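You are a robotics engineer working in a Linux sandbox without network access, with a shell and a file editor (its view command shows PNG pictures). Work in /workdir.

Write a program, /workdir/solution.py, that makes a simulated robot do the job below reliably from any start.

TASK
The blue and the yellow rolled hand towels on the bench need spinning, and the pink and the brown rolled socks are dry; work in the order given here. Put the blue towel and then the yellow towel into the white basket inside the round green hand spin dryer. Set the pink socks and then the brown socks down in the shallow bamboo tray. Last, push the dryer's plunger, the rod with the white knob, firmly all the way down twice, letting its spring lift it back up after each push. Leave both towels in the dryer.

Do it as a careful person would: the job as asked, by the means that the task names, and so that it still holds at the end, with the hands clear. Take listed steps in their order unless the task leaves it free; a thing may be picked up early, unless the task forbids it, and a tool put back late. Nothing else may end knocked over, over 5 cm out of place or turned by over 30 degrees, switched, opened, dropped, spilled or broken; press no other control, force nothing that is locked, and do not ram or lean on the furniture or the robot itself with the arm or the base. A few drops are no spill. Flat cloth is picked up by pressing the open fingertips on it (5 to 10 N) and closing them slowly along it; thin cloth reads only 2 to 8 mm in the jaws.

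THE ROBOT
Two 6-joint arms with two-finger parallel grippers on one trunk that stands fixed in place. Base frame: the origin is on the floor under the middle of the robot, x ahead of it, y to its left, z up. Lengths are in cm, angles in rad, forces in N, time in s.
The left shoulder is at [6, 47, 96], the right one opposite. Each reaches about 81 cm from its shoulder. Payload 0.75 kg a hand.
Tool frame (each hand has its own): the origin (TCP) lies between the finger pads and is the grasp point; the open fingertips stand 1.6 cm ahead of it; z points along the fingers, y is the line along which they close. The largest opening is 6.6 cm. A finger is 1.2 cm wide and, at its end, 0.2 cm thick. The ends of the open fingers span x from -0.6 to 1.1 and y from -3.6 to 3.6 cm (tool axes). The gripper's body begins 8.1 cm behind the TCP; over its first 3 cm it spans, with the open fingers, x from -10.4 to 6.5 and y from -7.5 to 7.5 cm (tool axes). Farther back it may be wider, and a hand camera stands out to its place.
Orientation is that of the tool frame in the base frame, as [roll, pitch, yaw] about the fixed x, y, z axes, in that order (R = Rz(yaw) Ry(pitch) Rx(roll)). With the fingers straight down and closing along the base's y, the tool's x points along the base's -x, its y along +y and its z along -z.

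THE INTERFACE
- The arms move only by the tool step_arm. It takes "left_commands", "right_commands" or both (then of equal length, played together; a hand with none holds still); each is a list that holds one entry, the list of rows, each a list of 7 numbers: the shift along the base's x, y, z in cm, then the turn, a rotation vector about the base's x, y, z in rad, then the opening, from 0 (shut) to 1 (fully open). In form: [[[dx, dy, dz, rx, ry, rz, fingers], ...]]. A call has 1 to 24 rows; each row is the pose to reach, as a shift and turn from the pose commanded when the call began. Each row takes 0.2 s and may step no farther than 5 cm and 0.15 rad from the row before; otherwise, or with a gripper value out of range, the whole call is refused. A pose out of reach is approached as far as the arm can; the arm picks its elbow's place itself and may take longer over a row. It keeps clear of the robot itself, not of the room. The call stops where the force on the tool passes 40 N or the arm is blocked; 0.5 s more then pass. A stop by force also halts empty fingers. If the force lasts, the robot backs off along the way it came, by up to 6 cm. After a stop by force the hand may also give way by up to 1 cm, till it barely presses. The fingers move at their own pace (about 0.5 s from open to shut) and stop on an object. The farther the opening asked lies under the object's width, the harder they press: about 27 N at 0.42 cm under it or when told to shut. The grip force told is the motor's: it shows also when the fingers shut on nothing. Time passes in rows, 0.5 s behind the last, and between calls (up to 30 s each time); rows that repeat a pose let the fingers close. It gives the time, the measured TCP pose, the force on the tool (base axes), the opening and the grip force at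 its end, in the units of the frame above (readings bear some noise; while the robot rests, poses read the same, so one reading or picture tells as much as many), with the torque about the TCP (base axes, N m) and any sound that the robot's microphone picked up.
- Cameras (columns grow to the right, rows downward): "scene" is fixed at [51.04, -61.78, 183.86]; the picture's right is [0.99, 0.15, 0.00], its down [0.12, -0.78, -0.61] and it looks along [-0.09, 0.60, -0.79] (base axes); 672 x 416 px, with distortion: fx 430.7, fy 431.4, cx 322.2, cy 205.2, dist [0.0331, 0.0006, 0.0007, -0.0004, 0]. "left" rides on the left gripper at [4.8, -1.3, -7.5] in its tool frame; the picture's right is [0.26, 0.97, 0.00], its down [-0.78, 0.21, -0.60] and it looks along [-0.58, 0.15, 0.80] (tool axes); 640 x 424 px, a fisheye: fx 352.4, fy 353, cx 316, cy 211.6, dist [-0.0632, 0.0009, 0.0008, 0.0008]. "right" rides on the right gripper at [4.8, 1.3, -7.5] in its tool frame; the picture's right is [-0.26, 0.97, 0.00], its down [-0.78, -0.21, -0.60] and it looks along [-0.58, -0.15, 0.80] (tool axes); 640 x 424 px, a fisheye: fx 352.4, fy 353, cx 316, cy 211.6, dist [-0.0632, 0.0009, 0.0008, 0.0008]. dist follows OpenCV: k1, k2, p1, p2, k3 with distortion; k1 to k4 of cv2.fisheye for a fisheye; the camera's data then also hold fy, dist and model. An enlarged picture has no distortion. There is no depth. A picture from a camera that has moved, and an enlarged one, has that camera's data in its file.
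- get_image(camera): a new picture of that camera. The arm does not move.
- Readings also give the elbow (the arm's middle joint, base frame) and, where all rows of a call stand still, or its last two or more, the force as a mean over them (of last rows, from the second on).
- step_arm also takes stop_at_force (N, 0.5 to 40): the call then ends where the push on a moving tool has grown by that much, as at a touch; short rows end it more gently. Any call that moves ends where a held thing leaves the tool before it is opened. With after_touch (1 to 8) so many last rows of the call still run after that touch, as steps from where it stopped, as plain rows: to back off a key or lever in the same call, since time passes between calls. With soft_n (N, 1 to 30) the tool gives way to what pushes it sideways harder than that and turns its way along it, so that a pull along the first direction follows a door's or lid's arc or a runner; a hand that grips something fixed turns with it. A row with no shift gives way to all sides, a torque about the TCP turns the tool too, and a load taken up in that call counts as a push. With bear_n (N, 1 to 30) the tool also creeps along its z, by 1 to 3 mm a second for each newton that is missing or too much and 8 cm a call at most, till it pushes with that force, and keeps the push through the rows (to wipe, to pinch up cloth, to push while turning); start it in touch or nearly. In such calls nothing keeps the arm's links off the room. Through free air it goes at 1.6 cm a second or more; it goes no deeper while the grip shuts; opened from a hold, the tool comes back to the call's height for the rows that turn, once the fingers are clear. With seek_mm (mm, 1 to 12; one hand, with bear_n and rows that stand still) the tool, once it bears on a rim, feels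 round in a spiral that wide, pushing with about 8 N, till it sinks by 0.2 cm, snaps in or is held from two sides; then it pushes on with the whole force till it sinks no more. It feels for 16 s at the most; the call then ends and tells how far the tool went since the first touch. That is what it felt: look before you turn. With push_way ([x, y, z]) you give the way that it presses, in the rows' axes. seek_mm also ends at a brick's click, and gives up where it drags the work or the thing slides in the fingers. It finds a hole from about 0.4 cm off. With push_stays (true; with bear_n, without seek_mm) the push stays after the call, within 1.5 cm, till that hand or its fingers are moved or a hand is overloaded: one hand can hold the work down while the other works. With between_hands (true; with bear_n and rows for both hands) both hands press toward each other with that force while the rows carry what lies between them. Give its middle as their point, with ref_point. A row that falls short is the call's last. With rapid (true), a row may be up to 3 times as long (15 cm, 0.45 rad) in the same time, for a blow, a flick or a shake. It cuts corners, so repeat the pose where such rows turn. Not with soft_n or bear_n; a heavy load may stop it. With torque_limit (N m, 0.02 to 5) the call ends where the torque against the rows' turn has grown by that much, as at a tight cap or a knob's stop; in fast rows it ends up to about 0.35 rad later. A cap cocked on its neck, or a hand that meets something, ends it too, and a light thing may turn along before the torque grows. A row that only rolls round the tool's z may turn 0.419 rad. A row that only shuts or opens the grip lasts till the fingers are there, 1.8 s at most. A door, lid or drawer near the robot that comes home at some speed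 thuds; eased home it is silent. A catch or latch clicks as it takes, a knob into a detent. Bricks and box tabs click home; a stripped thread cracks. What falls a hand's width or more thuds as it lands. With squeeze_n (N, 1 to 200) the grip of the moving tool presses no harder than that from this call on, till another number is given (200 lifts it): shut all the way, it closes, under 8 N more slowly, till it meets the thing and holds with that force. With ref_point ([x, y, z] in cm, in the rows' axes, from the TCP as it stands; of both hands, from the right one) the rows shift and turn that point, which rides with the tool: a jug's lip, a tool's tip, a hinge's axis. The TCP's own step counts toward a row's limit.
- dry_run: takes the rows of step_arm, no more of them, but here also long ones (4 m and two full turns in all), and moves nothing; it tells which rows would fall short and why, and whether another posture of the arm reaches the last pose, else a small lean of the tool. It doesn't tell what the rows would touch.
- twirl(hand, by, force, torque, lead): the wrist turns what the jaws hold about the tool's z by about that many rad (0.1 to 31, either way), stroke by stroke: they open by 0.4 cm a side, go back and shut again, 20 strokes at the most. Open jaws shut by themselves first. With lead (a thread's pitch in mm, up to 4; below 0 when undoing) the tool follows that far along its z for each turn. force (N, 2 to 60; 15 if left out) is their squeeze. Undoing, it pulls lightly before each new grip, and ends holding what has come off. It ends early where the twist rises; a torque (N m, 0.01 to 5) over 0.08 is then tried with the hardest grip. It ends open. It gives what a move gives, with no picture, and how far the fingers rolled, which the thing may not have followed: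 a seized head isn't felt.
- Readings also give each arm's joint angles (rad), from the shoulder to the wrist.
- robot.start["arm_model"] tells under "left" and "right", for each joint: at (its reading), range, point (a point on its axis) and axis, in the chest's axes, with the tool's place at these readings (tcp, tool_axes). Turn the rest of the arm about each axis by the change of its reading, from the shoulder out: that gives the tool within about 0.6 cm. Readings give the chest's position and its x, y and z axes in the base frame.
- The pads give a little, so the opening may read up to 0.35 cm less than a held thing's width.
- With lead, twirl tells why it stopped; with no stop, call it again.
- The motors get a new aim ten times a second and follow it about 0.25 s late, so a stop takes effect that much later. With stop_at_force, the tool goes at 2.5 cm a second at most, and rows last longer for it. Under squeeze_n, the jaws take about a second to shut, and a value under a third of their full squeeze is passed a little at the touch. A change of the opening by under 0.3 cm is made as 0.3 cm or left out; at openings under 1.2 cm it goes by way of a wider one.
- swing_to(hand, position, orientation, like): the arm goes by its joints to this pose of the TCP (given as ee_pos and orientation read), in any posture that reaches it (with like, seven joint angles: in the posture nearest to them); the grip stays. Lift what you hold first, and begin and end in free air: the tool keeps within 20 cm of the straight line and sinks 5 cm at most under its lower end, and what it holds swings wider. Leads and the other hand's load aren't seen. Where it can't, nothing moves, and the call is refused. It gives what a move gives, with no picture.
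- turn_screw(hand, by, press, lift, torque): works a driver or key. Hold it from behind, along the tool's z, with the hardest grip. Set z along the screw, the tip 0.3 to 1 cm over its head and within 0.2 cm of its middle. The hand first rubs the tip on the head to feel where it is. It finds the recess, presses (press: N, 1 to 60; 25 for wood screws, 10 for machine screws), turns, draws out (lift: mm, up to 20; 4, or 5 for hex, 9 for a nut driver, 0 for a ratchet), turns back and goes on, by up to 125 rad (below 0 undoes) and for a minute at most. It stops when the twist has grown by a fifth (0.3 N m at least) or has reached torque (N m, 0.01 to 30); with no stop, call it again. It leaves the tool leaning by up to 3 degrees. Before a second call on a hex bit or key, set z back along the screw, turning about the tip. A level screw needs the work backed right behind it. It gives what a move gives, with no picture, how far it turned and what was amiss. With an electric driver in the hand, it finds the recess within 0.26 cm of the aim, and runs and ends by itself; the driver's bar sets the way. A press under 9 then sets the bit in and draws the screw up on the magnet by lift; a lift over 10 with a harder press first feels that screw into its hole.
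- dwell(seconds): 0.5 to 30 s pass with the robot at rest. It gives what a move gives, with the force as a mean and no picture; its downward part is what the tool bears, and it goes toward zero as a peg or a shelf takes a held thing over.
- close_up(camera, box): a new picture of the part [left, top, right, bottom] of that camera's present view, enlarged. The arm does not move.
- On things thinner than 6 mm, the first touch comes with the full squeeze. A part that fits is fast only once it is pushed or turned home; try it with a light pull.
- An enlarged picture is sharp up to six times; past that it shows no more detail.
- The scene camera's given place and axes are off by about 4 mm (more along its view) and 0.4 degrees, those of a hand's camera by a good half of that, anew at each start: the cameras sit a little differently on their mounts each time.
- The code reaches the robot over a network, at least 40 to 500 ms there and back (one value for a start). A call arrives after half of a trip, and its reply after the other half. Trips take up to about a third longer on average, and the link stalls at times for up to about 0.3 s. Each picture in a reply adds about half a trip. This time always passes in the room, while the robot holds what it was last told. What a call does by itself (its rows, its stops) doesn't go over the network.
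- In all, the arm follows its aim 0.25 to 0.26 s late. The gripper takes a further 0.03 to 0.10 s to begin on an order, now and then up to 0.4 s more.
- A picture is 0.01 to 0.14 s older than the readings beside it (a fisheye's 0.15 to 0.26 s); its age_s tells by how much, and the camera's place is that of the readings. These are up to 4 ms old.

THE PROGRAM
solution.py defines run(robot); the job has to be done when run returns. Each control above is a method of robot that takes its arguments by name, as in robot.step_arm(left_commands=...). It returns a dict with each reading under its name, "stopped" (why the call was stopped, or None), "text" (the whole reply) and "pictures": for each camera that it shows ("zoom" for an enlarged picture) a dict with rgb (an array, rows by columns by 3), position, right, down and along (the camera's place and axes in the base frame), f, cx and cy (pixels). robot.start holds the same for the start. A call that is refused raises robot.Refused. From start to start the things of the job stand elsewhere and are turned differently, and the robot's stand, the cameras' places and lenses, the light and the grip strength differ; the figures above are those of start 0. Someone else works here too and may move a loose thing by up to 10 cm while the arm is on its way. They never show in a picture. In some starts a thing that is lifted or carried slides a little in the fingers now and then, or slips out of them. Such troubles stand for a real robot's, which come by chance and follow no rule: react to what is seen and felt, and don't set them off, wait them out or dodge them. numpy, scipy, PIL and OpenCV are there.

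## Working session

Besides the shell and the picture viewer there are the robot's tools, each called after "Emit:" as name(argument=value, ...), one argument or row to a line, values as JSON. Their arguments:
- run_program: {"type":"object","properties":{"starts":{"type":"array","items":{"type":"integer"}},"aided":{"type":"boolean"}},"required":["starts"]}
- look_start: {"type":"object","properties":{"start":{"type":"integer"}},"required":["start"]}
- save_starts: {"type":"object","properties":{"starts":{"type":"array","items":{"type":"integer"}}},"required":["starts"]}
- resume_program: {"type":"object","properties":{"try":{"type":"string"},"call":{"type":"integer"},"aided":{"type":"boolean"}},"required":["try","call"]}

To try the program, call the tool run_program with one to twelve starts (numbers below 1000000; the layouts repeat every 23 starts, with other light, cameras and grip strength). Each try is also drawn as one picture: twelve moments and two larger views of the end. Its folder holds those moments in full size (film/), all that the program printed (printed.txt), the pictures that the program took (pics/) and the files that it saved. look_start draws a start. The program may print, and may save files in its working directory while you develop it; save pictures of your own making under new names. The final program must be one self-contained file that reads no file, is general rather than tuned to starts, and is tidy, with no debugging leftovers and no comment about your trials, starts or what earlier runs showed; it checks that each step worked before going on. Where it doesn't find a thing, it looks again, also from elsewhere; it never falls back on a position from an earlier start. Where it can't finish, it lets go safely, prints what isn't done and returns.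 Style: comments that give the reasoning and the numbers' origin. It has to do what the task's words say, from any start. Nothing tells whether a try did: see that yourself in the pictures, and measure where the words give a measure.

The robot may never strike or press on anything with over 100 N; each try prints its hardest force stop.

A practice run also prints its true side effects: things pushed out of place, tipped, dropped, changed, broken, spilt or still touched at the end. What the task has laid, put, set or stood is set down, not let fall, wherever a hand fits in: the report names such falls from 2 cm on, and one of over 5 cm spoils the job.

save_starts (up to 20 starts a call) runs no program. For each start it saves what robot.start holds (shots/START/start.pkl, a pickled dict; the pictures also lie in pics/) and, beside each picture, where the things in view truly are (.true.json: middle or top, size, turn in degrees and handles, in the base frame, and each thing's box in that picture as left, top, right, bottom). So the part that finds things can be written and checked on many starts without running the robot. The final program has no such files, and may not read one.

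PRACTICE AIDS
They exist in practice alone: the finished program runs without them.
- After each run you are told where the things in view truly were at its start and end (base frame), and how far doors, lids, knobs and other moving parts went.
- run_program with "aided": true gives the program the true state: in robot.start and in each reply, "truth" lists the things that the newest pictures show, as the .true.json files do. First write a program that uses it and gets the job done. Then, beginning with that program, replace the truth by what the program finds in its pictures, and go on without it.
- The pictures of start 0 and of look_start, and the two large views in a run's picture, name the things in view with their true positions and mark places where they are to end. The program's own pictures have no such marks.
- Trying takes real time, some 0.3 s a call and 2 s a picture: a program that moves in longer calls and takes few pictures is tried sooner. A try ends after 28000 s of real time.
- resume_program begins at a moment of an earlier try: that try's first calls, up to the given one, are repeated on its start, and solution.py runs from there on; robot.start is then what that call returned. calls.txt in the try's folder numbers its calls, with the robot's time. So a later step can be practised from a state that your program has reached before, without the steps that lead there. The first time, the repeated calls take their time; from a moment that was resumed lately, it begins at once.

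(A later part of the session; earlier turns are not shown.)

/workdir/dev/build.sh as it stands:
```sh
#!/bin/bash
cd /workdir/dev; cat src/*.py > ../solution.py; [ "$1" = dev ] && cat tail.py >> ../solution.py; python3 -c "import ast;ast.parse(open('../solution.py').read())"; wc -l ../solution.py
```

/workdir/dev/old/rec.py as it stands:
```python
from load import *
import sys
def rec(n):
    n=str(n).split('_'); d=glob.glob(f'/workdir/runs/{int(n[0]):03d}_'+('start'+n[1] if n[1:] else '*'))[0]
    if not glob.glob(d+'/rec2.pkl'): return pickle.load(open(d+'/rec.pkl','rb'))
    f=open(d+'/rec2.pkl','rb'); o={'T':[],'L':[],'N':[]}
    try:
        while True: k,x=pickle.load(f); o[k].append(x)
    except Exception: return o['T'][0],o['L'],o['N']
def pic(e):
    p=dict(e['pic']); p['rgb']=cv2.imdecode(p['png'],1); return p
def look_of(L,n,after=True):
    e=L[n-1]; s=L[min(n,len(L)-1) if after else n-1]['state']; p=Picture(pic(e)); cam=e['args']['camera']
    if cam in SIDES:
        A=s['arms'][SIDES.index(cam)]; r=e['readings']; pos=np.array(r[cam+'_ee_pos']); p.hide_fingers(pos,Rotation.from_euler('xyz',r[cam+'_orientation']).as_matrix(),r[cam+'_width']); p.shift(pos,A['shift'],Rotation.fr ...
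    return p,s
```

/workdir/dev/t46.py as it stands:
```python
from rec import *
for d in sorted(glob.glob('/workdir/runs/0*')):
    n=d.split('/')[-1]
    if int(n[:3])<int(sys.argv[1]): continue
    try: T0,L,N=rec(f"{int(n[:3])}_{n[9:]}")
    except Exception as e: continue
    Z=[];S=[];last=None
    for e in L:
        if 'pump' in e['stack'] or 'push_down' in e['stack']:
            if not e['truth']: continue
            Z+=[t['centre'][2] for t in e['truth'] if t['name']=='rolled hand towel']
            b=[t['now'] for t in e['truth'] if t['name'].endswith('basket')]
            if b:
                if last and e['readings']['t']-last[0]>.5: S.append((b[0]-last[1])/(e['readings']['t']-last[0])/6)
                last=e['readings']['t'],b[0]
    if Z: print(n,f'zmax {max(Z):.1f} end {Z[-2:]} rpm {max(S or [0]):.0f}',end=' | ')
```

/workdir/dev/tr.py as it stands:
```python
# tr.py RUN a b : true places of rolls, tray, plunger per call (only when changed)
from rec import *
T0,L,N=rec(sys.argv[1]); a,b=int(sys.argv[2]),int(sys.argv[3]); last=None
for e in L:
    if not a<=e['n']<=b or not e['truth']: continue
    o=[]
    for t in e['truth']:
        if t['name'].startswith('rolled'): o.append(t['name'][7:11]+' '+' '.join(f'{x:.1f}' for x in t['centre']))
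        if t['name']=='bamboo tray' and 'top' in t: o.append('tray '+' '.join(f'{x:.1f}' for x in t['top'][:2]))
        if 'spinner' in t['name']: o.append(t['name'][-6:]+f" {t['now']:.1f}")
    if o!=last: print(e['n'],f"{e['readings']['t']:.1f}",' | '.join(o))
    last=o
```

```bash
cd /workdir/dev; sed -n 300,640p src/60_job.py; cat tail.py
```

```text
    def laying_cost(self, arm, colour, hold=Hold(0.0, 0.2, 0.0)):
        """What it would cost this arm to lay the roll down where it belongs."""
        return plan_release(arm, colour, hold, self.bench.site(colour), self.bench.obstacles(without=colour)).cost

    def grasp_for(self, arm, colour, way, near=None):
        return plan_grasp(arm, self.bench.rolls[colour], self.bench.obstacles(without=colour), way,
                          colour in TOWELS and arm is self.taker, near)

    def choose_grasp(self, colour):
        """The arm and grasp that bring the roll to its place best, if need be by way of a second grasp."""
        roll = self.bench.rolls[colour]
        laying = {arm: self.laying_cost(arm, colour) for arm in self.arms}
        self.taker = min(laying, key=laying.get)
        if laying[self.taker] > HOPELESS:
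            raise Setback(f"no hand reaches the {colour} roll's place")
        self.relayed = self.relay_cost + laying[self.taker]
        grasps = [(arm, self.grasp_for(arm, colour, bearing(roll.axis) + flip)) for arm in self.arms for flip in (0, np.pi)]
        grasps.sort(key=lambda option: option[1].cost)
        best, least = grasps[0], np.inf
        for arm, grasp in grasps:
            # Of two like grasps, the one that needs less turning of the wrist is quicker.
            total = (self.wariness[arm] * grasp.cost
                     + 0.1 * abs(arm.body().joints_for(*grasp.pose)[0][5] - arm.joints[5]))
            if grasp.cost < HOPELESS and total + laying[self.taker] < least:
                direct = self.laying_cost(arm, colour, grasp.hold) if laying[arm] < self.relayed else np.inf
                if total + min(direct, self.relayed) < least:
                    best, least = (arm, grasp), total + min(direct, self.relayed)
        return best

    def look_again(self, arm, colour, doubt):
        """Measure a roll that the hand is about to touch; gives how far it is from where it was thought to be."""
        before = self.bench.rolls[colour]
        picture = self.bench.look(arm, doubt, colour)
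        roll = self.bench.rolls[colour]
        if roll is before:
            # If no outline fits, the place where it lay has at least to show its colour and no bare bench.
            seen, bare, _, _ = outline_shares(picture, roll, picture.masks[colour])
            if seen < 0.3 or bare > 0.05:
                self.bench.unsure.add(colour)
                raise Setback(f"the {colour} roll is no longer there")
        if apart(roll.centre, before.centre) > 3 or abs(roll.axis @ before.axis) < 0.9:
            raise Setback(f"the {colour} roll lies otherwise than planned")
        # Along its axis, a roll's place is both less well seen and of less matter.
        moved = roll.centre - before.centre
        return np.linalg.norm(moved - 0.6 * (moved @ roll.axis) * roll.axis)

    def rake(self, colour):
        """Draw a roll nearer that is too far off for a sure grasp; tell whether there was a way."""
        bench = self.bench
        arm, plan = min(((arm, plan_rake(arm, bench.rolls[colour], bench.obstacles(without=colour))) for arm in self.arms),
                        key=lambda option: option[1].cost)
        if plan.cost > HOPELESS:
            return False
        self.check_in(arm)
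        self.travel(arm, plan.hover)
        for doubt in (NEW_POSTURE_DOUBT, SAME_POSTURE_DOUBT):
            self.look_again(arm, colour, doubt)
        plan = plan_rake(arm, bench.rolls[colour], bench.obstacles(without=colour), plan.values)
        arm.opening = RAKING_WIDTH
        bench.unsure.add(colour)
        arm.settle_at(plan.above, 0.7)
        arm.settle_at(plan.start, 0.5)
        arm.move_to(plan.end, 1.0)
        arm.move_to((plan.end[0] + UP * 6, plan.end[1]))
        return True

    def pick(self, colour, arm, grasp):
        self.travel(arm, grasp.hover)
        # The hand looks from there and again with its fingertips 1 cm from the roll, until two looks agree.
        for looks in range(5):
            error = self.look_again(arm, colour, SAME_POSTURE_DOUBT if looks else NEW_POSTURE_DOUBT)
            grasp = self.grasp_for(arm, colour, grasp.way, grasp.values)
            if grasp.cost > HOPELESS:
                raise Setback(f"the {colour} roll has no room for the fingers")
            if looks and error < 0.6:
                break
            arm.move_to(grasp.poised)
        else:
            raise Setback(f"the {colour} roll doesn't lie still")
        try:
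            self.close_on(colour, arm, grasp)
        except Setback:
            self.wariness[arm] *= 3
            raise

    def close_on(self, colour, arm, grasp):
        """Bring the open fingers round the roll, shut them and lift it."""
        if apart(arm.pose[0], grasp.poised[0]) > 0.6:
            arm.move_to(grasp.poised)
        if not arm.settle_at(grasp.pose, 0.5) and np.linalg.norm(arm.pose[0] - grasp.pose[0]) > 1.2:
            raise Setback(f"the fingers don't get round the {colour} roll")
        if np.linalg.norm(grasp.shut[0] - grasp.pose[0]) > 0.4:
            # Sprung lightly against the bench, the lower finger stays there while the upper one comes down.
            arm.move_to(grasp.shut)
        arm.colour, arm.hold = colour, grasp.hold
        arm.set_fingers(0.0)
        self.check_hold(arm)
        arm.move_to(grasp.hover, 2.0)
        self.check_hold(arm)

    def check_hold(self, arm):
        """Squeezed, a roll keeps a third of its width at least; empty fingers shut all the way."""
        if arm.colour and arm.width < 0.2 * ROLL_SIZE[arm.colour][0]:
            colour, arm.colour = arm.colour, None
            self.bench.rolls[colour] = lying_roll(colour, arm.pose[0], bearing(arm.pose[1][:, 0]))
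            self.bench.unsure.add(colour)
            raise Setback(f"the {colour} roll isn't in the fingers")

    def lay_down(self, arm, release):
        """Lower the held roll onto its floor, open there, and rise clear of it."""
        colour = arm.colour
        if release.cost > HOPELESS:
            raise Setback(f"the place for the {colour} roll isn't free")
        arm.travel_to(release.above, self.bench.obstacles(arm), 2.0)
        self.check_hold(arm)
        if not arm.settle_at(release.pose, 0.6) and arm.pose[0][2] > release.pose[0][2] + 1.5:
            raise Setback(f"something is in the {colour} roll's way")
        arm.set_fingers(release_width(colour))
        arm.colour, self.bench.rolls[colour] = None, release.roll
        arm.move_to(release.above)

    def put_down(self, arm):
        """Lay the held roll where it belongs; where this grasp is too awkward for that, on the bench for a new one."""
        bench, colour = self.bench, arm.colour
        site = bench.site(colour)
        release = plan_release(arm, colour, arm.hold, site, bench.obstacles())
        if release.cost > min(self.relayed, HOPELESS):
            relay = plan_relay(arm, self.taker, colour, arm.hold, bench.between, bench.obstacles())
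            if relay.cost < HOPELESS and min(self.relayed + relay.cost, HOPELESS) < release.cost:
                self.travel(arm, plan_entry(arm, relay, bench.between.entry, bench.obstacles()))
                self.check_hold(arm)
                bench.glance()
                bench.look(arm, HOLDING_DOUBT)
                self.lay_down(arm, plan_relay(arm, self.taker, colour, arm.hold, bench.between, bench.obstacles(), relay.values))
                self.relay_cost *= 4
                return
        if release.cost > HOPELESS:
            raise Setback(f"the {arm.side} hand can't lay the {colour} roll down")
        self.travel(arm, plan_entry(arm, release, site.entry, bench.obstacles()))
        self.check_hold(arm)
        picture = bench.glance()
        if colour in SOCKS:
            bench.note_tray(picture)
        bench.look(arm, HOLDING_DOUBT)
        if apart(bench.site(colour).middle, site.middle) > 3:
            raise Setback(f"the {colour} roll's place has been moved")
        self.lay_down(arm, plan_release(arm, colour, arm.hold, bench.site(colour), bench.obstacles(), release.values))
        # The roll counts as put away only once it, and the tray round a sock, have been seen anew.
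        bench.unsure.add(colour)
        if colour in TOWELS:
            arm.travel_to(plan_entry(arm, release, site.entry, bench.obstacles()), bench.obstacles(arm), 2.5)
            self.inspect(site.middle, arm)
        else:
            bench.unsure.add("tray")
            bench.note_tray(self.inspect(site.middle, arm))

    def needs_shifting(self, colour):
        """Whether the first towel has landed so that no hand lays the second one beside it well; twice at most.
        Laying one on the other won't do: the spin would stand the upper one on end and throw it out."""
        first, second = TOWELS
        if colour != first or self.bench.in_place(second) or self.shifts == 2:
            return False
        crowded = min(self.laying_cost(arm, second) for arm in self.arms) > AWKWARD
        self.shifts += crowded
        return crowded

    def deliver(self, colour):
        """Carry a roll from wherever it is until it is seen in its place."""
        bench = self.bench
        for rounds in range(8):
            if not self.holder():
                if colour in SOCKS and (not bench.in_place(colour) or "tray" in bench.unsure):
                    self.locate_tray()
                self.locate(colour)
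                if bench.in_place(colour) and not self.needs_shifting(colour):
                    return
                arm, grasp = self.choose_grasp(colour)
                unsafe = grasp.shallow or self.wariness[arm] * grasp.cost > AWKWARD
                if unsafe and rounds < 4 and not bench.in_place(colour) and self.rake(colour):
                    continue
                if grasp.cost > HOPELESS:
                    raise Setback(f"no hand gets round the {colour} roll")
                if self.check_in(arm):
                    arm, grasp = self.choose_grasp(colour)
                self.pick(colour, arm, grasp)
            self.put_down(self.holder())
        raise Setback(f"the {colour} roll doesn't stay in its place")

    def find_knob(self, arm):
        """The knob's top as the hand's camera sees it; it has to be all the way up."""
        picture = self.bench.look(arm)
        line = np.arange(-4, 4.1, 0.25)
        places = self.bench.knob_top + np.stack(np.meshgrid(line, line, 0), -1).reshape(-1, 3)
        scores = knob_agreement(picture, places)
        # From here the raised knob scores over 0.95; 5 cm lower it looks smaller and scores 0.6.
        if scores.max() < 0.7:
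            self.bench.doubt_plunger()
            raise Setback("the plunger's knob isn't seen at its rest")
        return peak(places, scores)

    def push_down(self, arm, spot, axes):
        """One stroke from this spot of the knob's top: down until the plunger's stop halts the hand."""
        touching = drawn_back(spot, axes, FINGERTIP)[0]
        arm.set_fingers(0.0)
        arm.settle_at((touching + UP * 1.2, axes), 0.5)
        depths = [touching[2] - arm.pose[0][2]]
        # The spring holds the soft arm back by 1 to 3 cm, so the first stretch ends well short of the stop.
        step, pace, allowed = PLUNGER_TRAVEL - 1 - depths[0], PUSH_PACE, 36.0
        while len(depths) < 25 and depths[-1] < PLUNGER_TRAVEL + 1.5:
            near_stop = depths[-1] > PLUNGER_TRAVEL - 0.8
            try:
                arm.press_down(step, pace)
            except Setback:
                # A stop by force lets the hand give way, so it is judged by the depth before it.
                if near_stop:
                    return
                allowed -= 4
            depths.append(touching[2] - arm.pose[0][2])
            # Two steps are about 10 N more, which only the stop withstands.
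            if near_stop and len(depths) > 2 and depths[-1] - depths[-3] < 0.3:
                return
            step = np.clip(PLUNGER_TRAVEL - 0.6 - depths[-1], 0.5, 1.2)
            # Driving the basket adds about 2 N for each 0.1 cm a row. With a strong spring and the joints'
            # friction, the full pace would pass the 40 N that end a call.
            pace = np.clip((allowed - arm.force) / 20, 0.08, PUSH_PACE)
        raise Setback("the plunger wasn't pushed to its stop")

    def pump(self):
        bench = self.bench
        bench.note_plunger(bench.glance())
        self.locate_plunger()
        arm, plan = min(((arm, plan_push(arm, bench.knob_top, bench.obstacles(knob=False))) for arm in self.arms),
                        key=lambda option: option[1].cost)
        if plan.cost > HOPELESS:
            raise Setback("no hand reaches the plunger")
        self.check_in(arm)
        self.travel(arm, drawn_back(bench.knob_top + plan.aside + UP * 5, plan.axes, FINGERTIP))
        spot = self.find_knob(arm) + plan.aside
        while self.pushes < 2:
            self.push_down(arm, spot, plan.axes)
            self.pushes += 1
            arm.settle_at(drawn_back(spot + UP * 5, plan.axes, FINGERTIP), 1.5)
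            arm.set_fingers(OPENING)
            spot = self.find_knob(arm) + plan.aside

    def check_after_spin(self):
        """Doubt the place of what has left it. The spin may leave the towels in any posture,
        so it is enough that 10 square cm of a towel's colour show in the basket."""
        bench, missing = self.bench, TOWELS
        bench.glance()
        line = np.arange(-9.0, 10.0)
        inside = bench.basket_middle + [(x, y, 3) for x in line for y in line if np.hypot(x, y) < BASKET_FLOOR_RADIUS]
        for _ in range(3):
            if missing:
                picture = self.inspect(bench.basket_middle)
                missing = [colour for colour in missing if picture.sample(picture.masks[colour], inside).sum() < 10]
        bench.unsure.update(missing)

    def recover(self):
        """After a setback: learn whether a held roll is still there, and draw the hands back from what they are near."""
        holder = self.holder()
        for arm in sorted(self.arms, key=lambda arm: arm is holder):
            try:
                arm.set_fingers(0.0 if arm.colour else max(arm.opening, 5.2))
                self.check_hold(arm)
            except Setback as setback:
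                print(setback)
            body = arm.body()
            if self.bench.tub is not None and self.bench.tray is not None and not arm.at_home:
                obstacles = self.bench.obstacles(arm)
                ways_out = [arm.pose, drawn_back(*arm.pose, 5), (arm.pose[0] + UP * 5, arm.pose[1])]
                arm.move_to(min(ways_out, key=lambda pose: body.cost_at(*pose, obstacles, HOVERING_ROOM)))

    def persist(self, step, *arguments):
        """Try a step again until it works; tell whether it did."""
        self.views, self.wariness, self.relay_cost = [], dict.fromkeys(self.arms, 1), RELAY_COST
        for attempt in range(ATTEMPTS):
            try:
                if attempt:
                    self.recover()
                step(*arguments)
                return True
            except Setback as setback:
                print(f"{step.__name__} {' '.join(arguments)}: {setback}")
        return False

    def withdraw(self):
        """Lay down on the bench whatever is still held, and bring both hands home."""
        bench, arm = self.bench, self.holder()
        if arm:
            self.go_home(self.other(arm))
            self.lay_down(arm, plan_release(arm, arm.colour, arm.hold, bench.between, bench.obstacles()))
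        for arm in self.arms:
            self.go_home(arm)

    def work(self):
        """Do the steps in their order, and give the first one that failed."""
        bench = self.bench
        if not self.persist(self.survey):
            return "anything: the dryer or the tray wasn't found"
        self.persist(self.locate_plunger)
        # The second round costs nothing unless a roll has been moved since it was put away.
        for colour in 2 * (*TOWELS, *SOCKS):
            if not bench.in_place(colour) and not self.persist(self.deliver, colour):
                return f"putting the {colour} roll away, and all that follows it"
        if not self.persist(self.pump):
            return f"the plunger's two pushes ({self.pushes} made)"
        self.persist(self.check_after_spin)
        for colour in ROLL_SIZE:
            if not bench.in_place(colour) and not self.persist(self.deliver, colour):
                return f"putting back the {colour} roll, which has left its place"
        return None


def run(robot):
    job = Job(robot)
    undone = job.work()
    if job.bench.tub is not None and job.bench.tray is not None:
        job.persist(job.withdraw)
    print(f"Not done: {undone}." if undone else "Done.")


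# ---- DEV RECORDER
import pickle as _pk, time as _tm, traceback as _tb
_LOG=[]; _J=[None]
def _save(kind,x):
    with open('rec2.pkl','ab') as f: _pk.dump((kind,x),f)
_call=Link.call
def _rec(self,control,**a):
    r=_call(self,control,**a); j=_J[0]
    e=dict(control=control,args=a if control!='step_arm' else {k:(len(v[0]) if 'commands' in k else v) for k,v in a.items()},n=len(_LOG)+1,
           stack=[f.name for f in _tb.extract_stack()[:-1] if f.name not in('send','follow','persist','work','run','<module>','_run','call','picture')][-5:],
           readings={k:v for k,v in self.readings.items() if k not in('pictures','text','truth','arm_model')},truth=r.get('truth'),stopped=r['stopped'])
    if 'pictures' in r and r['pictures']:
        k,p=next(iter(r['pictures'].items())); p=dict(p); p['png']=cv2.imencode('.png',p.pop('rgb'))[1]; e['pic']=p
    if j: e['state']=dict(arms=[dict(shift=x.shift,twist=x.twist,aim=x.aim,colour=x.colour,hold=x.hold and tuple(x.hold),pose=x.pose) for x in j.arms],
        rolls={c:(x.centre,x.axis) for c,x in j.bench.rolls.items()},unsure=set(j.bench.unsure),tub=j.bench.tub and j.bench.tub.centre,tray=j.bench.tray,plunger=j.bench.plunger_bearing)
    _LOG.append(e); _save('L',e); return r
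Link.call=_rec
_init=Job.__init__
def _i(self,robot): _init(self,robot); _J[0]=self
Job.__init__=_i
_NOTES=[]
def _note(name,f):
    def g(*a,**k):
        r=f(*a,**k); _NOTES.append((len(_LOG),name,{k:v for k,v in vars(r).items() if k not in('roll','hold')}|({'hold':tuple(r.hold)} if hasattr(r,'hold') else {}))); _save('N',_NOTES[-1]); return r
    return g
plan_rake,plan_grasp,plan_release,plan_relay,plan_push,plan_view=[_note(f.__name__,f) for f in (plan_rake,plan_grasp,plan_release,plan_relay,plan_push,plan_view)]
_print=print
def print(*a): _print(f'[{len(_LOG)}]',*[str(x)[:170] for x in a],flush=True)
_run=run
def run(robot):
    _save('T',robot.start.get('truth')); _run(robot)
```

```bash
cd /workdir/dev; ./build.sh; python3 r.py 26_92 5 20 v; python3 tr.py 26_92 8 18; python3 t46.py 26
```

```text
1764 ../solution.py
5 7s inspect/look/hand_picture r shift -0.7 0.4 0.0 twist -3.1 -3.0 1.0
      plan_release c259.4 -0.50 0.50 2.58 0.51 -1.00 0.47 pos 54.3 -14.5 92.8
      plan_release c0.7 0.46 0.45 3.68 -0.02 -0.25 0.59 pos 55.2 -14.6 92.8
      plan_grasp c0.0 0.00 0.00 0.01 0.20 0.00 pos 43.0 12.4 87.3
      plan_grasp c0.0 -0.00 0.00 0.01 0.20 0.01 pos 43.0 12.4 87.3
      plan_grasp c1.2 -0.06 0.18 0.00 0.36 -0.67 pos 42.9 12.4 87.5
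      plan_grasp c1.6 -0.14 -0.27 0.00 0.38 0.61 pos 42.9 12.4 87.5
      plan_release c1.2 0.46 0.50 -2.34 -0.01 -0.26 0.30 pos 55.2 -14.6 93.0
      plan_release c12.2 -0.43 0.30 2.97 -0.08 -0.09 -0.12 pos 54.3 -14.8 93.0
6 14s travel/travel_to/travel rx19 at 41.5 6.0 95.2 w6.6 F -15 -16 -2
7 14s look_again/look/hand_picture r shift -1.0 0.1 0.0 twist -2.6 -7.1 1.9 bl(44.0 12.7) ye(61.8 11.8) unsure=
      plan_grasp c2.0 -0.09 0.22 -0.00 0.38 -0.72 pos 43.9 12.7 87.5
8 17s deliver/pick/move_to rx4 at 42.9 9.7 90.9 w6.6 F -16 -21 0
9 17s look_again/look/hand_picture r shift -1.0 0.1 0.0 twist -2.6 -7.1 1.9
      plan_grasp c1.9 -0.09 0.23 0.01 0.40 -0.73 pos 43.9 12.7 87.5
10 19s close_on/settle_at/move_to rx4 at 43.8 12.7 87.5 w6.6 F -21 -27 2
11 21s pick/close_on/set_fingers rx1 at 42.8 13.2 87.3 w3.5 F -5 -5 -2 STOP
12 22s _w/recover/set_fingers lx1 at 30.0 47.0 115.9 w6.6 F -0 -1 0
13 24s _w/recover/set_fingers rx1 at 41.3 13.7 87.1 w0.0 F 9 16 7
14 26s _w/recover/move_to rx6 at 42.9 13.3 92.5 w0.0 F 15 18 3 STOP
15 27s _w/recover/set_fingers lx1 at 30.0 47.0 115.9 w6.6 F 0 1 -0
16 28s _w/recover/set_fingers rx1 at 42.9 13.3 92.4 w5.2 F 8 9 1
17 30s _w/recover/move_to rx4 at 42.2 10.1 94.9 w5.2 F 22 28 2
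18 30s locate/glance/scene_picture bl(48.2 6.5) unsure=
      plan_release c260.9 -0.50 0.45 -1.20 0.55 0.99 -0.11 pos 54.2 -14.7 92.8
      plan_release c2.3 0.50 0.49 -2.62 -0.05 -0.35 0.38 pos 55.3 -14.6 92.8
      plan_grasp c0.1 0.00 0.06 0.11 0.20 -0.17 pos 48.1 6.6 87.3
      plan_grasp c0.1 -0.00 -0.02 -0.08 0.21 0.18 pos 48.1 6.6 87.3
      plan_grasp c6.5 0.13 -0.64 0.00 0.86 -0.77 pos 48.3 6.7 88.3
      plan_grasp c4.7 0.12 0.65 -0.00 0.75 0.52 pos 48.3 6.8 88.3
      plan_view c1.0  pos 46.7 22.5 109.7
19 38s travel/go_home/travel rx19 at 29.0 -46.7 118.3 w5.2 F 11 1 9
20 40s travel/travel_to/travel lx10 at 46.7 22.7 109.6 w6.6 F -20 9 -10
8 16.6 hand 45.9 4.7 87.1 | hand 59.7 10.9 87.1 | sock 53.3 22.9 87.7 | tray 67.0 30.0 | sock 52.7 31.5 87.7 | lunger -0.0 | basket -0.0
11 20.7 hand 46.0 5.2 87.1 | hand 59.7 10.9 87.1 | sock 53.3 22.9 87.7 | tray 67.0 30.0 | sock 52.7 31.5 87.7 | lunger -0.0 | basket -0.0
12 21.6 hand 46.0 5.1 87.1 | hand 59.7 10.9 87.1 | sock 53.3 22.9 87.7 | tray 67.0 30.0 | sock 52.7 31.5 87.7 | lunger -0.0 | basket -0.0
13 23.9 hand 45.1 6.1 88.4 | hand 59.7 10.9 87.1 | sock 53.3 22.9 87.7 | tray 67.0 30.0 | sock 52.7 31.5 87.7 | lunger -0.0 | basket -0.0
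14 26.4 hand 47.9 7.1 87.2 | hand 59.7 10.9 87.1 | sock 53.3 22.9 87.7 | tray 67.0 30.0 | sock 52.7 31.5 87.7 | lunger -0.0 | basket -0.0
026_start76 zmax 92.2 end [92.1, 92.1] rpm 320 | 026_start80 zmax 92.2 end [92.1, 92.1] rpm 313 | 026_start85 zmax 92.2 end [92.1, 92.1] rpm 311 | 026_start86 zmax 92.2 end [92.1, 92.1] rpm 307 | 026_start92 zmax 92.2 end [92.1, 92.1] rpm 311 | 
```

```bash
cd /workdir/dev; python3 r.py 26_86 70 95; python3 tr.py 26_86 70 95
```

```text
70 166s pick/close_on/set_fingers lx1 at 70.7 24.2 87.1 w1.6 F -17 7 2
71 168s pick/close_on/move_to lx6 at 63.7 22.6 93.9 w1.4 F 23 -13 -4
72 176s travel/travel_to/travel lx23 at 46.9 10.4 95.8 w1.4 F -26 12 -4
73 176s put_down/glance/scene_picture
74 176s put_down/look/hand_picture l shift -0.8 -0.8 0.0 twist 2.7 0.2 -0.1
75 180s lay_down/travel_to/travel lx3 at 47.1 10.3 91.8 w1.4 F 4 -2 5
76 182s lay_down/settle_at/move_to lx4 at 46.9 9.9 87.7 w1.4 F 6 -2 6
77 183s put_down/lay_down/set_fingers lx1 at 46.8 9.9 87.4 w5.2 F -18 10 2
78 185s put_down/lay_down/move_to lx5 at 47.0 10.2 91.4 w5.2 F -2 -2 -9
79 185s locate/glance/scene_picture
80 194s travel/go_home/travel lx20 at 29.1 46.2 115.6 w5.2 F 11 -0 8
81 200s travel/travel_to/travel rx19 at 40.4 5.4 94.0 w6.6 F -1 -2 4
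82 200s look_again/look/hand_picture r shift -1.4 -2.3 0.0 twist -1.6 -0.3 1.5
83 203s deliver/pick/move_to rx4 at 43.5 7.7 91.0 w6.6 F -13 -21 2
84 203s look_again/look/hand_picture r shift -1.6 -2.0 0.0 twist -1.1 0.3 1.4 unsure=ye
85 205s _w/recover/set_fingers lx1 at 28.9 46.3 115.7 w5.2 F 6 -0 3
86 206s _w/recover/set_fingers rx1 at 43.5 8.1 91.1 w6.6 F -10 -17 2
87 208s _w/recover/move_to rx5 at 40.1 5.9 93.8 w6.6 F 11 23 -2
88 208s locate/glance/scene_picture ye(47.0 9.3) unsure=
89 214s travel/travel_to/travel rx2 at 40.6 5.6 94.2 w6.6 F 6 15 -3
90 214s look_again/look/hand_picture r shift -1.3 -2.2 0.0 twist -1.6 0.1 1.2 ye(46.9 10.1)
91 217s deliver/pick/move_to rx5 at 43.5 8.2 91.3 w6.6 F -11 -21 1
92 217s look_again/look/hand_picture r shift -1.4 -2.0 0.0 twist -1.8 1.3 0.9 ye(46.8 10.2)
93 220s close_on/settle_at/move_to rx5 at 46.7 10.4 88.1 w6.6 F -15 -25 2
94 222s close_on/settle_at/move_to rx1 at 46.7 10.5 88.0 w6.6 F -11 -17 8
95 225s pick/close_on/set_fingers rx1 at 46.8 10.5 87.5 w1.6 F -8 -11 5
70 165.9 hand 55.8 -15.8 92.1 | hand 71.6 24.8 87.2 | sock 57.4 25.3 87.7 | tray 67.0 40.0 | sock 48.0 42.1 87.7 | lunger -0.0 | basket -2.6
71 168.1 hand 55.8 -15.8 92.1 | hand 64.8 23.3 93.9 | sock 55.8 24.9 88.5 | tray 67.0 40.0 | sock 48.0 42.1 87.7 | lunger -0.0 | basket -2.6
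72 175.9 hand 55.8 -15.8 92.1 | hand 46.9 11.1 95.5 | sock 56.3 24.4 87.7 | tray 67.0 40.0 | sock 48.0 42.1 87.7 | lunger -0.0 | basket -2.6
73 175.9 hand 55.8 -15.8 92.1 | hand 46.9 11.0 95.5 | sock 56.3 24.4 87.7 | tray 67.0 40.0 | sock 48.0 42.1 87.7 | lunger -0.0 | basket -2.6
75 179.7 hand 55.8 -15.8 92.1 | hand 47.4 11.1 91.4 | sock 56.3 24.4 87.7 | tray 67.0 40.0 | sock 48.0 42.1 87.7 | lunger -0.0 | basket -2.6
76 181.5 hand 55.8 -15.8 92.1 | hand 47.2 10.7 87.3 | sock 56.3 24.4 87.7 | tray 67.0 40.0 | sock 48.0 42.1 87.7 | lunger -0.0 | basket -2.6
77 182.9 hand 55.8 -15.8 92.1 | hand 47.5 10.2 87.2 | sock 56.3 24.4 87.7 | tray 67.0 40.0 | sock 48.0 42.1 87.7 | lunger -0.0 | basket -2.6
80 193.7 hand 55.8 -15.8 92.1 | hand 47.5 10.2 87.2 | sock 56.3 24.4 87.7 | tray 67.0 40.0 | sock 48.0 42.1 87.7 | lunger -0.0
81 199.6 hand 55.8 -15.8 92.1 | hand 47.5 10.2 87.2 | sock 56.3 24.4 87.7 | tray 67.0 40.0 | sock 48.0 42.1 87.7 | lunger -0.0 | basket -2.6
95 225.3 hand 55.8 -15.8 92.1 | hand 47.7 9.9 87.1 | sock 56.3 24.4 87.7 | tray 67.0 40.0 | sock 48.0 42.1 87.7 | lunger -0.0 | basket -2.6
```

```bash
cd /workdir/dev; cat t45.py; python3 t45.py 2>&1 | tail -40
```

```text
from rec import *
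D=[]
for d in sorted(glob.glob('/workdir/runs/0*')):
    n=d.split('/')[-1]
    if int(n[:3])<10: continue
    try: T0,L,N=rec(f"{int(n[:3])}_{n[9:]}")
    except Exception as e: continue
    for e in L:
        if e['control']!='step_arm' or 'push_down' in e['stack']: continue
        sd='left' if 'left_commands' in e['args'] else 'right'; r=e['readings']; q=r[sd+'_joint angles'][3]; F=np.linalg.norm(r[sd+'_wrist_force'])
        D.append((q,F,bool(e['stopped'])))
        if e['stopped']: print(n,e['n'],'/'.join(e['stack'][-3:]),f'e{q:.2f} F{F:.0f}',e['stopped'][:90])
D=np.array(D)
for a in np.arange(.4,1.3,.1):
    k=(D[:,0]>=a)&(D[:,0]<a+.1)
    if k.any(): print(f'{a:.1f} n{k.sum()}',np.percentile(D[k,1],[50,90,99,100]).round(),D[k,2].sum())
013_start0 117 lay_down/settle_at/move_to e0.64 F36 stopped in row 4 (left hand): the force on the tool passed its limit at 40 N (the readings
015_start51 37 lay_down/travel_to/travel e1.69 F8 stopped in row 1 (right hand): the held thing left the tool; the commanded pose is now the
026_start92 11 pick/close_on/set_fingers e0.70 F7 stopped in row 1 (right hand): the force on the tool passed its limit at 40 N (the reading
026_start92 14 _w/recover/move_to e0.56 F24 stopped in row 6 (right hand): the held thing left the tool; the commanded pose is now the
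0.4 n21 [16. 31. 33. 33.] 0.0
0.5 n37 [28. 35. 36. 36.] 1.0
0.6 n148 [23. 35. 37. 37.] 2.0
0.7 n307 [23. 33. 36. 38.] 0.0
0.8 n834 [20. 29. 32. 35.] 0.0
0.9 n981 [18. 27. 30. 32.] 0.0
1.0 n558 [17. 25. 29. 30.] 0.0
1.1 n389 [10. 24. 27. 28.] 0.0
1.2 n366 [10. 23. 25. 26.] 0.0
```

Emit:
run_program(
  starts=[112,115],
)

```text
start 112: the program ran to its end; ended at 268 s after 158 calls; force stops 2, the hardest at 40 N; side effects: none; picture: runs/027_start112/film.png
truly, at the start (base frame, cm): rolled hand towel middle [40.0, -13.0, 87.1], turned -90.0 degrees; hand spin dryer middle [43.4, -41.0, 95.0], turned 91.0 degrees; rolled hand towel middle [68.7, -14.6, 87.1], turned -2.0 degrees; rolled sock pair middle [37.7, -1.6, 87.7], turned 70.0 degrees; bamboo tray top [57.0, 10.0, 85.4], turned -90.0 degrees; rolled sock pair middle [44.8, 22.5, 87.7], turned -173.0 degrees; spinner plunger middle [43.2, -25.8, 105.5], slid to -0.0 (shut 0.0, open 7.0); hand spinner basket middle [43.4, -42.3, 94.7], turned to -0.0 degrees (shut 0.0, open 360.0)
truly, at the end (base frame, cm): rolled hand towel middle [45.6, -37.6, 92.1]; hand spin dryer middle [43.4, -41.0, 95.0], turned 91.0 degrees; rolled hand towel middle [45.5, -47.4, 92.1]; rolled sock pair middle [58.0, 6.1, 88.3]; bamboo tray top [57.0, 10.0, 85.4], turned -90.0 degrees; rolled sock pair middle [57.6, 14.3, 88.3]; spinner plunger middle [43.2, -25.8, 105.5], slid to -0.0 (shut 0.0, open 7.0); hand spinner basket middle [43.4, -42.3, 94.7], turned to 41425.8 degrees (shut 0.0, open 360.0)
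truly, parts that move: spinner plunger slides from 0 (shut) to 70 (open) mm: -0 at the start, -0 to 70 on the way, -0 at the end; hand spinner basket turns from 0 (shut) to 360 (open) degrees: -0 at the start, -0 to 41425.8 on the way, 41425.8 at the end; ultrasonic cleaner start button slides from 0 (shut) to 3 (open) mm: -0 at the start, -0 to -0 on the way, -0 at the end; ultrasonic cleaner lid turns from 0 (shut) to 105 (open) degrees: -0 at the start, -0 to -0 on the way, -0 at the end; hot towel cabinet switch turns from -10 (shut) to 10 (open) degrees: -10 at the start, -10 to -10 on the way, -10 at the end; hot towel cabinet door turns from 0 (shut) to 100 (open) degrees: 0 at the start, 0 to 0 on the way, 0 at the end
Done.

start 115: the program ran to its end; ended at 263 s after 138 calls; force stops 0; side effects: none; picture: runs/027_start115/film.png
truly, at the start (base frame, cm): rolled hand towel middle [43.8, 12.2, 87.1], turned 3.0 degrees; hand spin dryer middle [55.5, -16.3, 95.0], turned -90.0 degrees; rolled hand towel middle [59.7, 10.9, 87.1], turned -126.0 degrees; rolled sock pair middle [53.3, 22.9, 87.7], turned -75.0 degrees; bamboo tray top [67.0, 30.0, 85.4], turned -90.0 degrees; rolled sock pair middle [52.7, 31.5, 87.7], turned -88.0 degrees; spinner plunger middle [55.5, -31.5, 105.5], slid to -0.0 (shut 0.0, open 7.0)
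truly, at the end (base frame, cm): rolled hand towel middle [55.8, -9.3, 92.1]; hand spin dryer middle [55.5, -16.3, 95.0], turned -90.0 degrees; rolled hand towel middle [55.3, -20.7, 92.1]; rolled sock pair middle [67.6, 26.3, 88.3]; bamboo tray top [67.0, 30.0, 85.4], turned -90.0 degrees; rolled sock pair middle [66.2, 34.1, 88.3]; spinner plunger middle [55.5, -31.5, 105.5], slid to -0.0 (shut 0.0, open 7.0)
truly, parts that move: spinner plunger slides from 0 (shut) to 70 (open) mm: -0 at the start, -0 to 70 on the way, -0 at the end; hand spinner basket turns from 0 (shut) to 360 (open) degrees: -0 at the start, -4.2 to 40676.8 on the way, 40676.8 at the end; ultrasonic cleaner start button slides from 0 (shut) to 3 (open) mm: -0 at the start, -0 to -0 on the way, -0 at the end; hot towel cabinet switch turns from -10 (shut) to 10 (open) degrees: -10 at the start, -10 to -10 on the way, -10 at the end; hot towel cabinet door turns from 0 (shut) to 100 (open) degrees: 0 at the start, 0 to 0 on the way, 0 at the end
Done.
```

View /workdir/runs/027_start112/film.png

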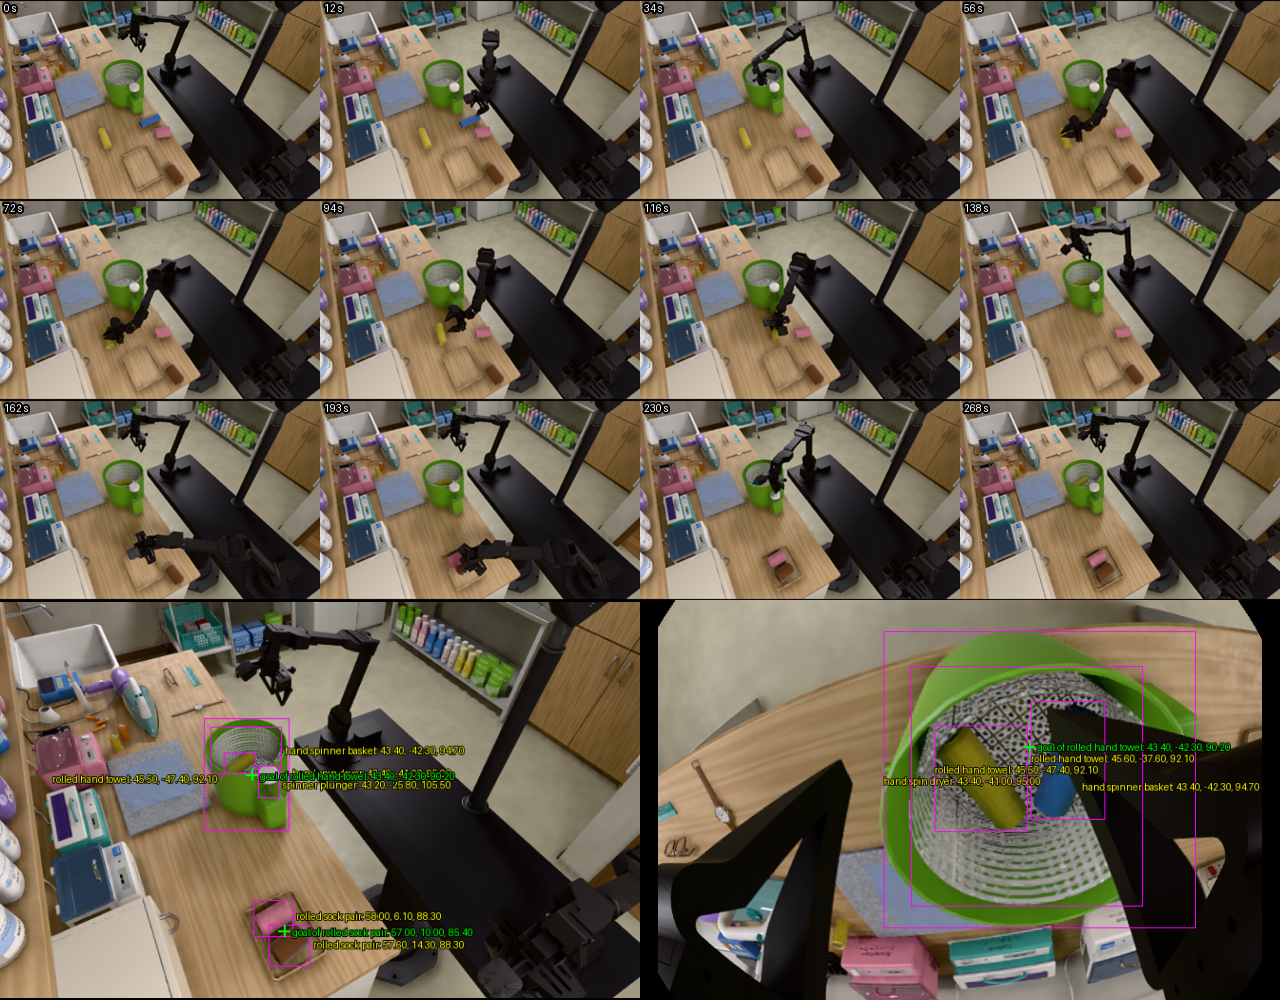

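```bash
cd /workdir; ls runs/027_start112; cat runs/027_start112/calls.txt | cut -c1-160 | tail -40
```

```text
calls.txt
film
film.png
pics
printed.txt
solution.py
119 202.5 s step_arm
120 202.6 s get_image
121 203.3 s close_up
122 203.9 s close_up
123 208.1 s step_arm
124 211.4 s step_arm
125 213.7 s step_arm
126 213.8 s get_image
127 217.7 s step_arm
128 219.1 s step_arm
129 224.4 s step_arm
130 225.8 s step_arm
131 227.4 s step_arm
132 228.8 s step_arm
133 229.8 s step_arm
134 230.9 s step_arm
135 232.1 s step_arm
136 233.3 s step_arm
137 235.7 s step_arm
138 237.0 s step_arm
139 238.2 s step_arm
140 238.3 s get_image
141 242.5 s step_arm
142 243.9 s step_arm
143 248.9 s step_arm
144 250.3 s step_arm
145 251.8 s step_arm
146 253.2 s step_arm
147 254.2 s step_arm
148 255.2 s step_arm
149 256.5 s step_arm
150 257.6 s step_arm
151 260.1 s step_arm
152 261.4 s step_arm
153 262.6 s step_arm
154 262.8 s get_image
155 263.8 s close_up
156 266.0 s step_arm
157 266.1 s get_image
158 268.1 s step_arm
```

```bash
cd /workdir/dev; cat v.py t26.py rec.py; python3 v.py 26_92 2 640 7 7m 9 9m; python3 t26.py 26_92 blue 7 9
```

```text
# v.py RUN cols width calls...  : pictures with the state after the look drawn in (green) and the truth (red dot)
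from rec import *
T0,L,N=rec(sys.argv[1]); ims=[]
def draw(im,p,c,col):
    a=unit(np.cross(c.axis,[.1,.2,.9])); b=np.cross(c.axis,a); t=np.linspace(0,2*np.pi,40)[:,None]
    for s,r in ((1,c.radius),(-1,c.foot)):
        cv2.polylines(im,[p.project(c.centre+s*c.half*c.axis+r*(np.cos(t)*a+np.sin(t)*b)).round().astype(np.int32)],True,col,1)
for n in sys.argv[4:]:
    m=n.endswith('m'); n=int(n.rstrip('m'))
    e=L[n-1]; s=L[min(n,len(L)-1)]['state']; p=Picture(pic(e)); cam=e['args']['camera']
    if cam in SIDES:
        A=s['arms'][SIDES.index(cam)]; r=e['readings']; pos=np.array(r[cam+'_ee_pos']); p.hide_fingers(pos,Rotation.from_euler('xyz',r[cam+'_orientation']).as_matrix(),r[cam+'_width']); p.shift(pos,A['shift'],Rotation.from_matrix(A['twist']).as_rotvec())
    im=maskimg(p) if m else (255*(p.rgb[...,::-1]/255.)**.8).astype(np.uint8).copy()
    held=[a['colour'] for a in s['arms']]
    for c,(x,ax) in s['rolls'].items():
        if c not in held: draw(im,p,Cylinder(x,ax,*ROLL_SIZE[c]),(0,0,255))
    for a in s['arms']:
        if a['colour']: l=Hold(*a['hold']).load(a['colour']); draw(im,p,l.moved(a['pose'][0]+a['pose'][1]@l.centre,a['pose'][1]@l.axis),(255,0,255))
    if s['tub'] is not None: draw(im,p,standing_tub(s['tub']),(0,0,255)); draw(im,p,raised_knob(s['tub'][:2]+16.5*heading(s['plunger'])[:2]),(0,0,255))
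    if s['tray'] is not None:
        k=np.array([[1,1],[1,-1],[-1,-1],[-1,1],[1,1]])*TRAY_HALF@about(2,s['tray'][2])[:2,:2].T+s['tray'][:2]; k=np.concatenate([np.linspace(a,b,10) for a,b in zip(k,k[1:])])
        cv2.polylines(im,[p.project(np.c_[k,np.full(len(k),TRAY_TOP)]).round().astype(np.int32)],False,(0,0,255),1)
    cv2.putText(im,f"{n} {cam} {e['stack'][-3]}",(5,18),0,.6,(0,255,255),2); ims.append(im)
cv2.imwrite('a.png',mont(ims,int(sys.argv[2]),int(sys.argv[3])))
from rec import *
T0,L,N=rec(sys.argv[1]); colour=sys.argv[2]
for n in map(int,sys.argv[3:]):
    picture,s=look_of(L,n,False); tub=standing_tub(s['tub']); expected=Cylinder(*s['rolls'][colour],*ROLL_SIZE[colour])
    print(n,'expected',expected.centre,np.degrees(bearing(expected.axis)),'cam',picture.origin)
    for mask, middle in picture.blobs(colour, 60):
        floor = floor_under(picture, middle, tub)
        guess = picture.on_level(middle, floor + ROLL_SIZE[colour][0])
        area = mask.sum() * np.linalg.norm(guess - picture.origin) ** 2 / picture.focal.prod()
        starts = [(*guess[:2], angle) for angle in np.arange(4) * np.pi / 4 if in_work_area(guess) and 5 < area < 110]
        if expected is not None and (starts or expected.ray_gap(picture.origin, picture.rays([middle]))[0] < 0):
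            starts.insert(0, (*expected.centre[:2], bearing(expected.axis)))
        rays = picture.outline(mask, hiders_of(colour), middle) if starts else []
        print('  blob',mask.sum(),'area',round(area),'rays',len(rays))
        if len(rays) < 15: continue
        for start in starts:
            p, cost = robust_fit(lambda p, s: np.append(soften(lying_roll(colour, p, p[2], floor).ray_gap(picture.origin, rays), s), 0.03 * (p - start)[:2]), start, (1.0, 0.2))
            roll = lying_roll(colour, p, p[2], floor)
            sh = outline_shares(picture, roll, mask)
            print('     ',p,np.array(sh),round(3*cost/len(rays),2))
from load import *
import sys
def rec(n):
    n=str(n).split('_'); d=glob.glob(f'/workdir/runs/{int(n[0]):03d}_'+('start'+n[1] if n[1:] else '*'))[0]
    if not glob.glob(d+'/rec2.pkl'): return pickle.load(open(d+'/rec.pkl','rb'))
    f=open(d+'/rec2.pkl','rb'); o={'T':[],'L':[],'N':[]}
    try:
        while True: k,x=pickle.load(f); o[k].append(x)
    except Exception: return o['T'][0],o['L'],o['N']
def pic(e):
    p=dict(e['pic']); p['rgb']=cv2.imdecode(p['png'],1); return p
def look_of(L,n,after=True):
    e=L[n-1]; s=L[min(n,len(L)-1) if after else n-1]['state']; p=Picture(pic(e)); cam=e['args']['camera']
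    if cam in SIDES:
        A=s['arms'][SIDES.index(cam)]; r=e['readings']; pos=np.array(r[cam+'_ee_pos']); p.hide_fingers(pos,Rotation.from_euler('xyz',r[cam+'_orientation']).as_matrix(),r[cam+'_width']); p.shift(pos,A['shift'],Rotation.from_matrix(A['twist']).as_rotvec())
    return p,s
def dpic(d):
    p=Picture(pic(d)); cam=d['cam']
    if cam in SIDES:
        A=d['state']['arms'][SIDES.index(cam)]; r=d['readings']; pos=np.array(r[cam+'_ee_pos']); p.hide_fingers(pos,Rotation.from_euler('xyz',r[cam+'_orientation']).as_matrix(),r[cam+'_width']); p.shift(pos,A['shift'],Rotation.from_matrix(A['twist']).as_rotvec())
    return p
7 expected [42.99 12.41 87.1 ] -87.42709498562053 cam [39.62 -2.33 97.88]
  blob 12598 area 30 rays 85
      [43.77 10.42 -1.62] [0.67 0.   0.   0.71] 0.04
      [45.01 11.44 -0.89] [0.43 0.31 0.22 0.63] 0.17
      [43.77 10.41  1.52] [0.66 0.   0.   0.71] 0.04
      [43.77 10.41  1.52] [0.66 0.   0.   0.71] 0.04
      [43.77 10.41  1.52] [0.66 0.   0.   0.71] 0.04
9 expected [43.98 12.66 87.1 ] -88.99911018837203 cam [40.51  1.39 93.1 ]
  blob 31884 area 32 rays 90
      [46.17  5.84 -1.43] [0.4  0.   0.   0.49] 0.01
      [49.24  8.26 -0.51] [0.64 0.12 0.09 0.23] 0.12
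      [46.17  5.84  1.71] [0.4  0.   0.   0.49] 0.01
      [46.17  5.84  1.71] [0.4  0.   0.   0.49] 0.01
      [46.17  5.84  1.71] [0.4  0.   0.   0.49] 0.01
```

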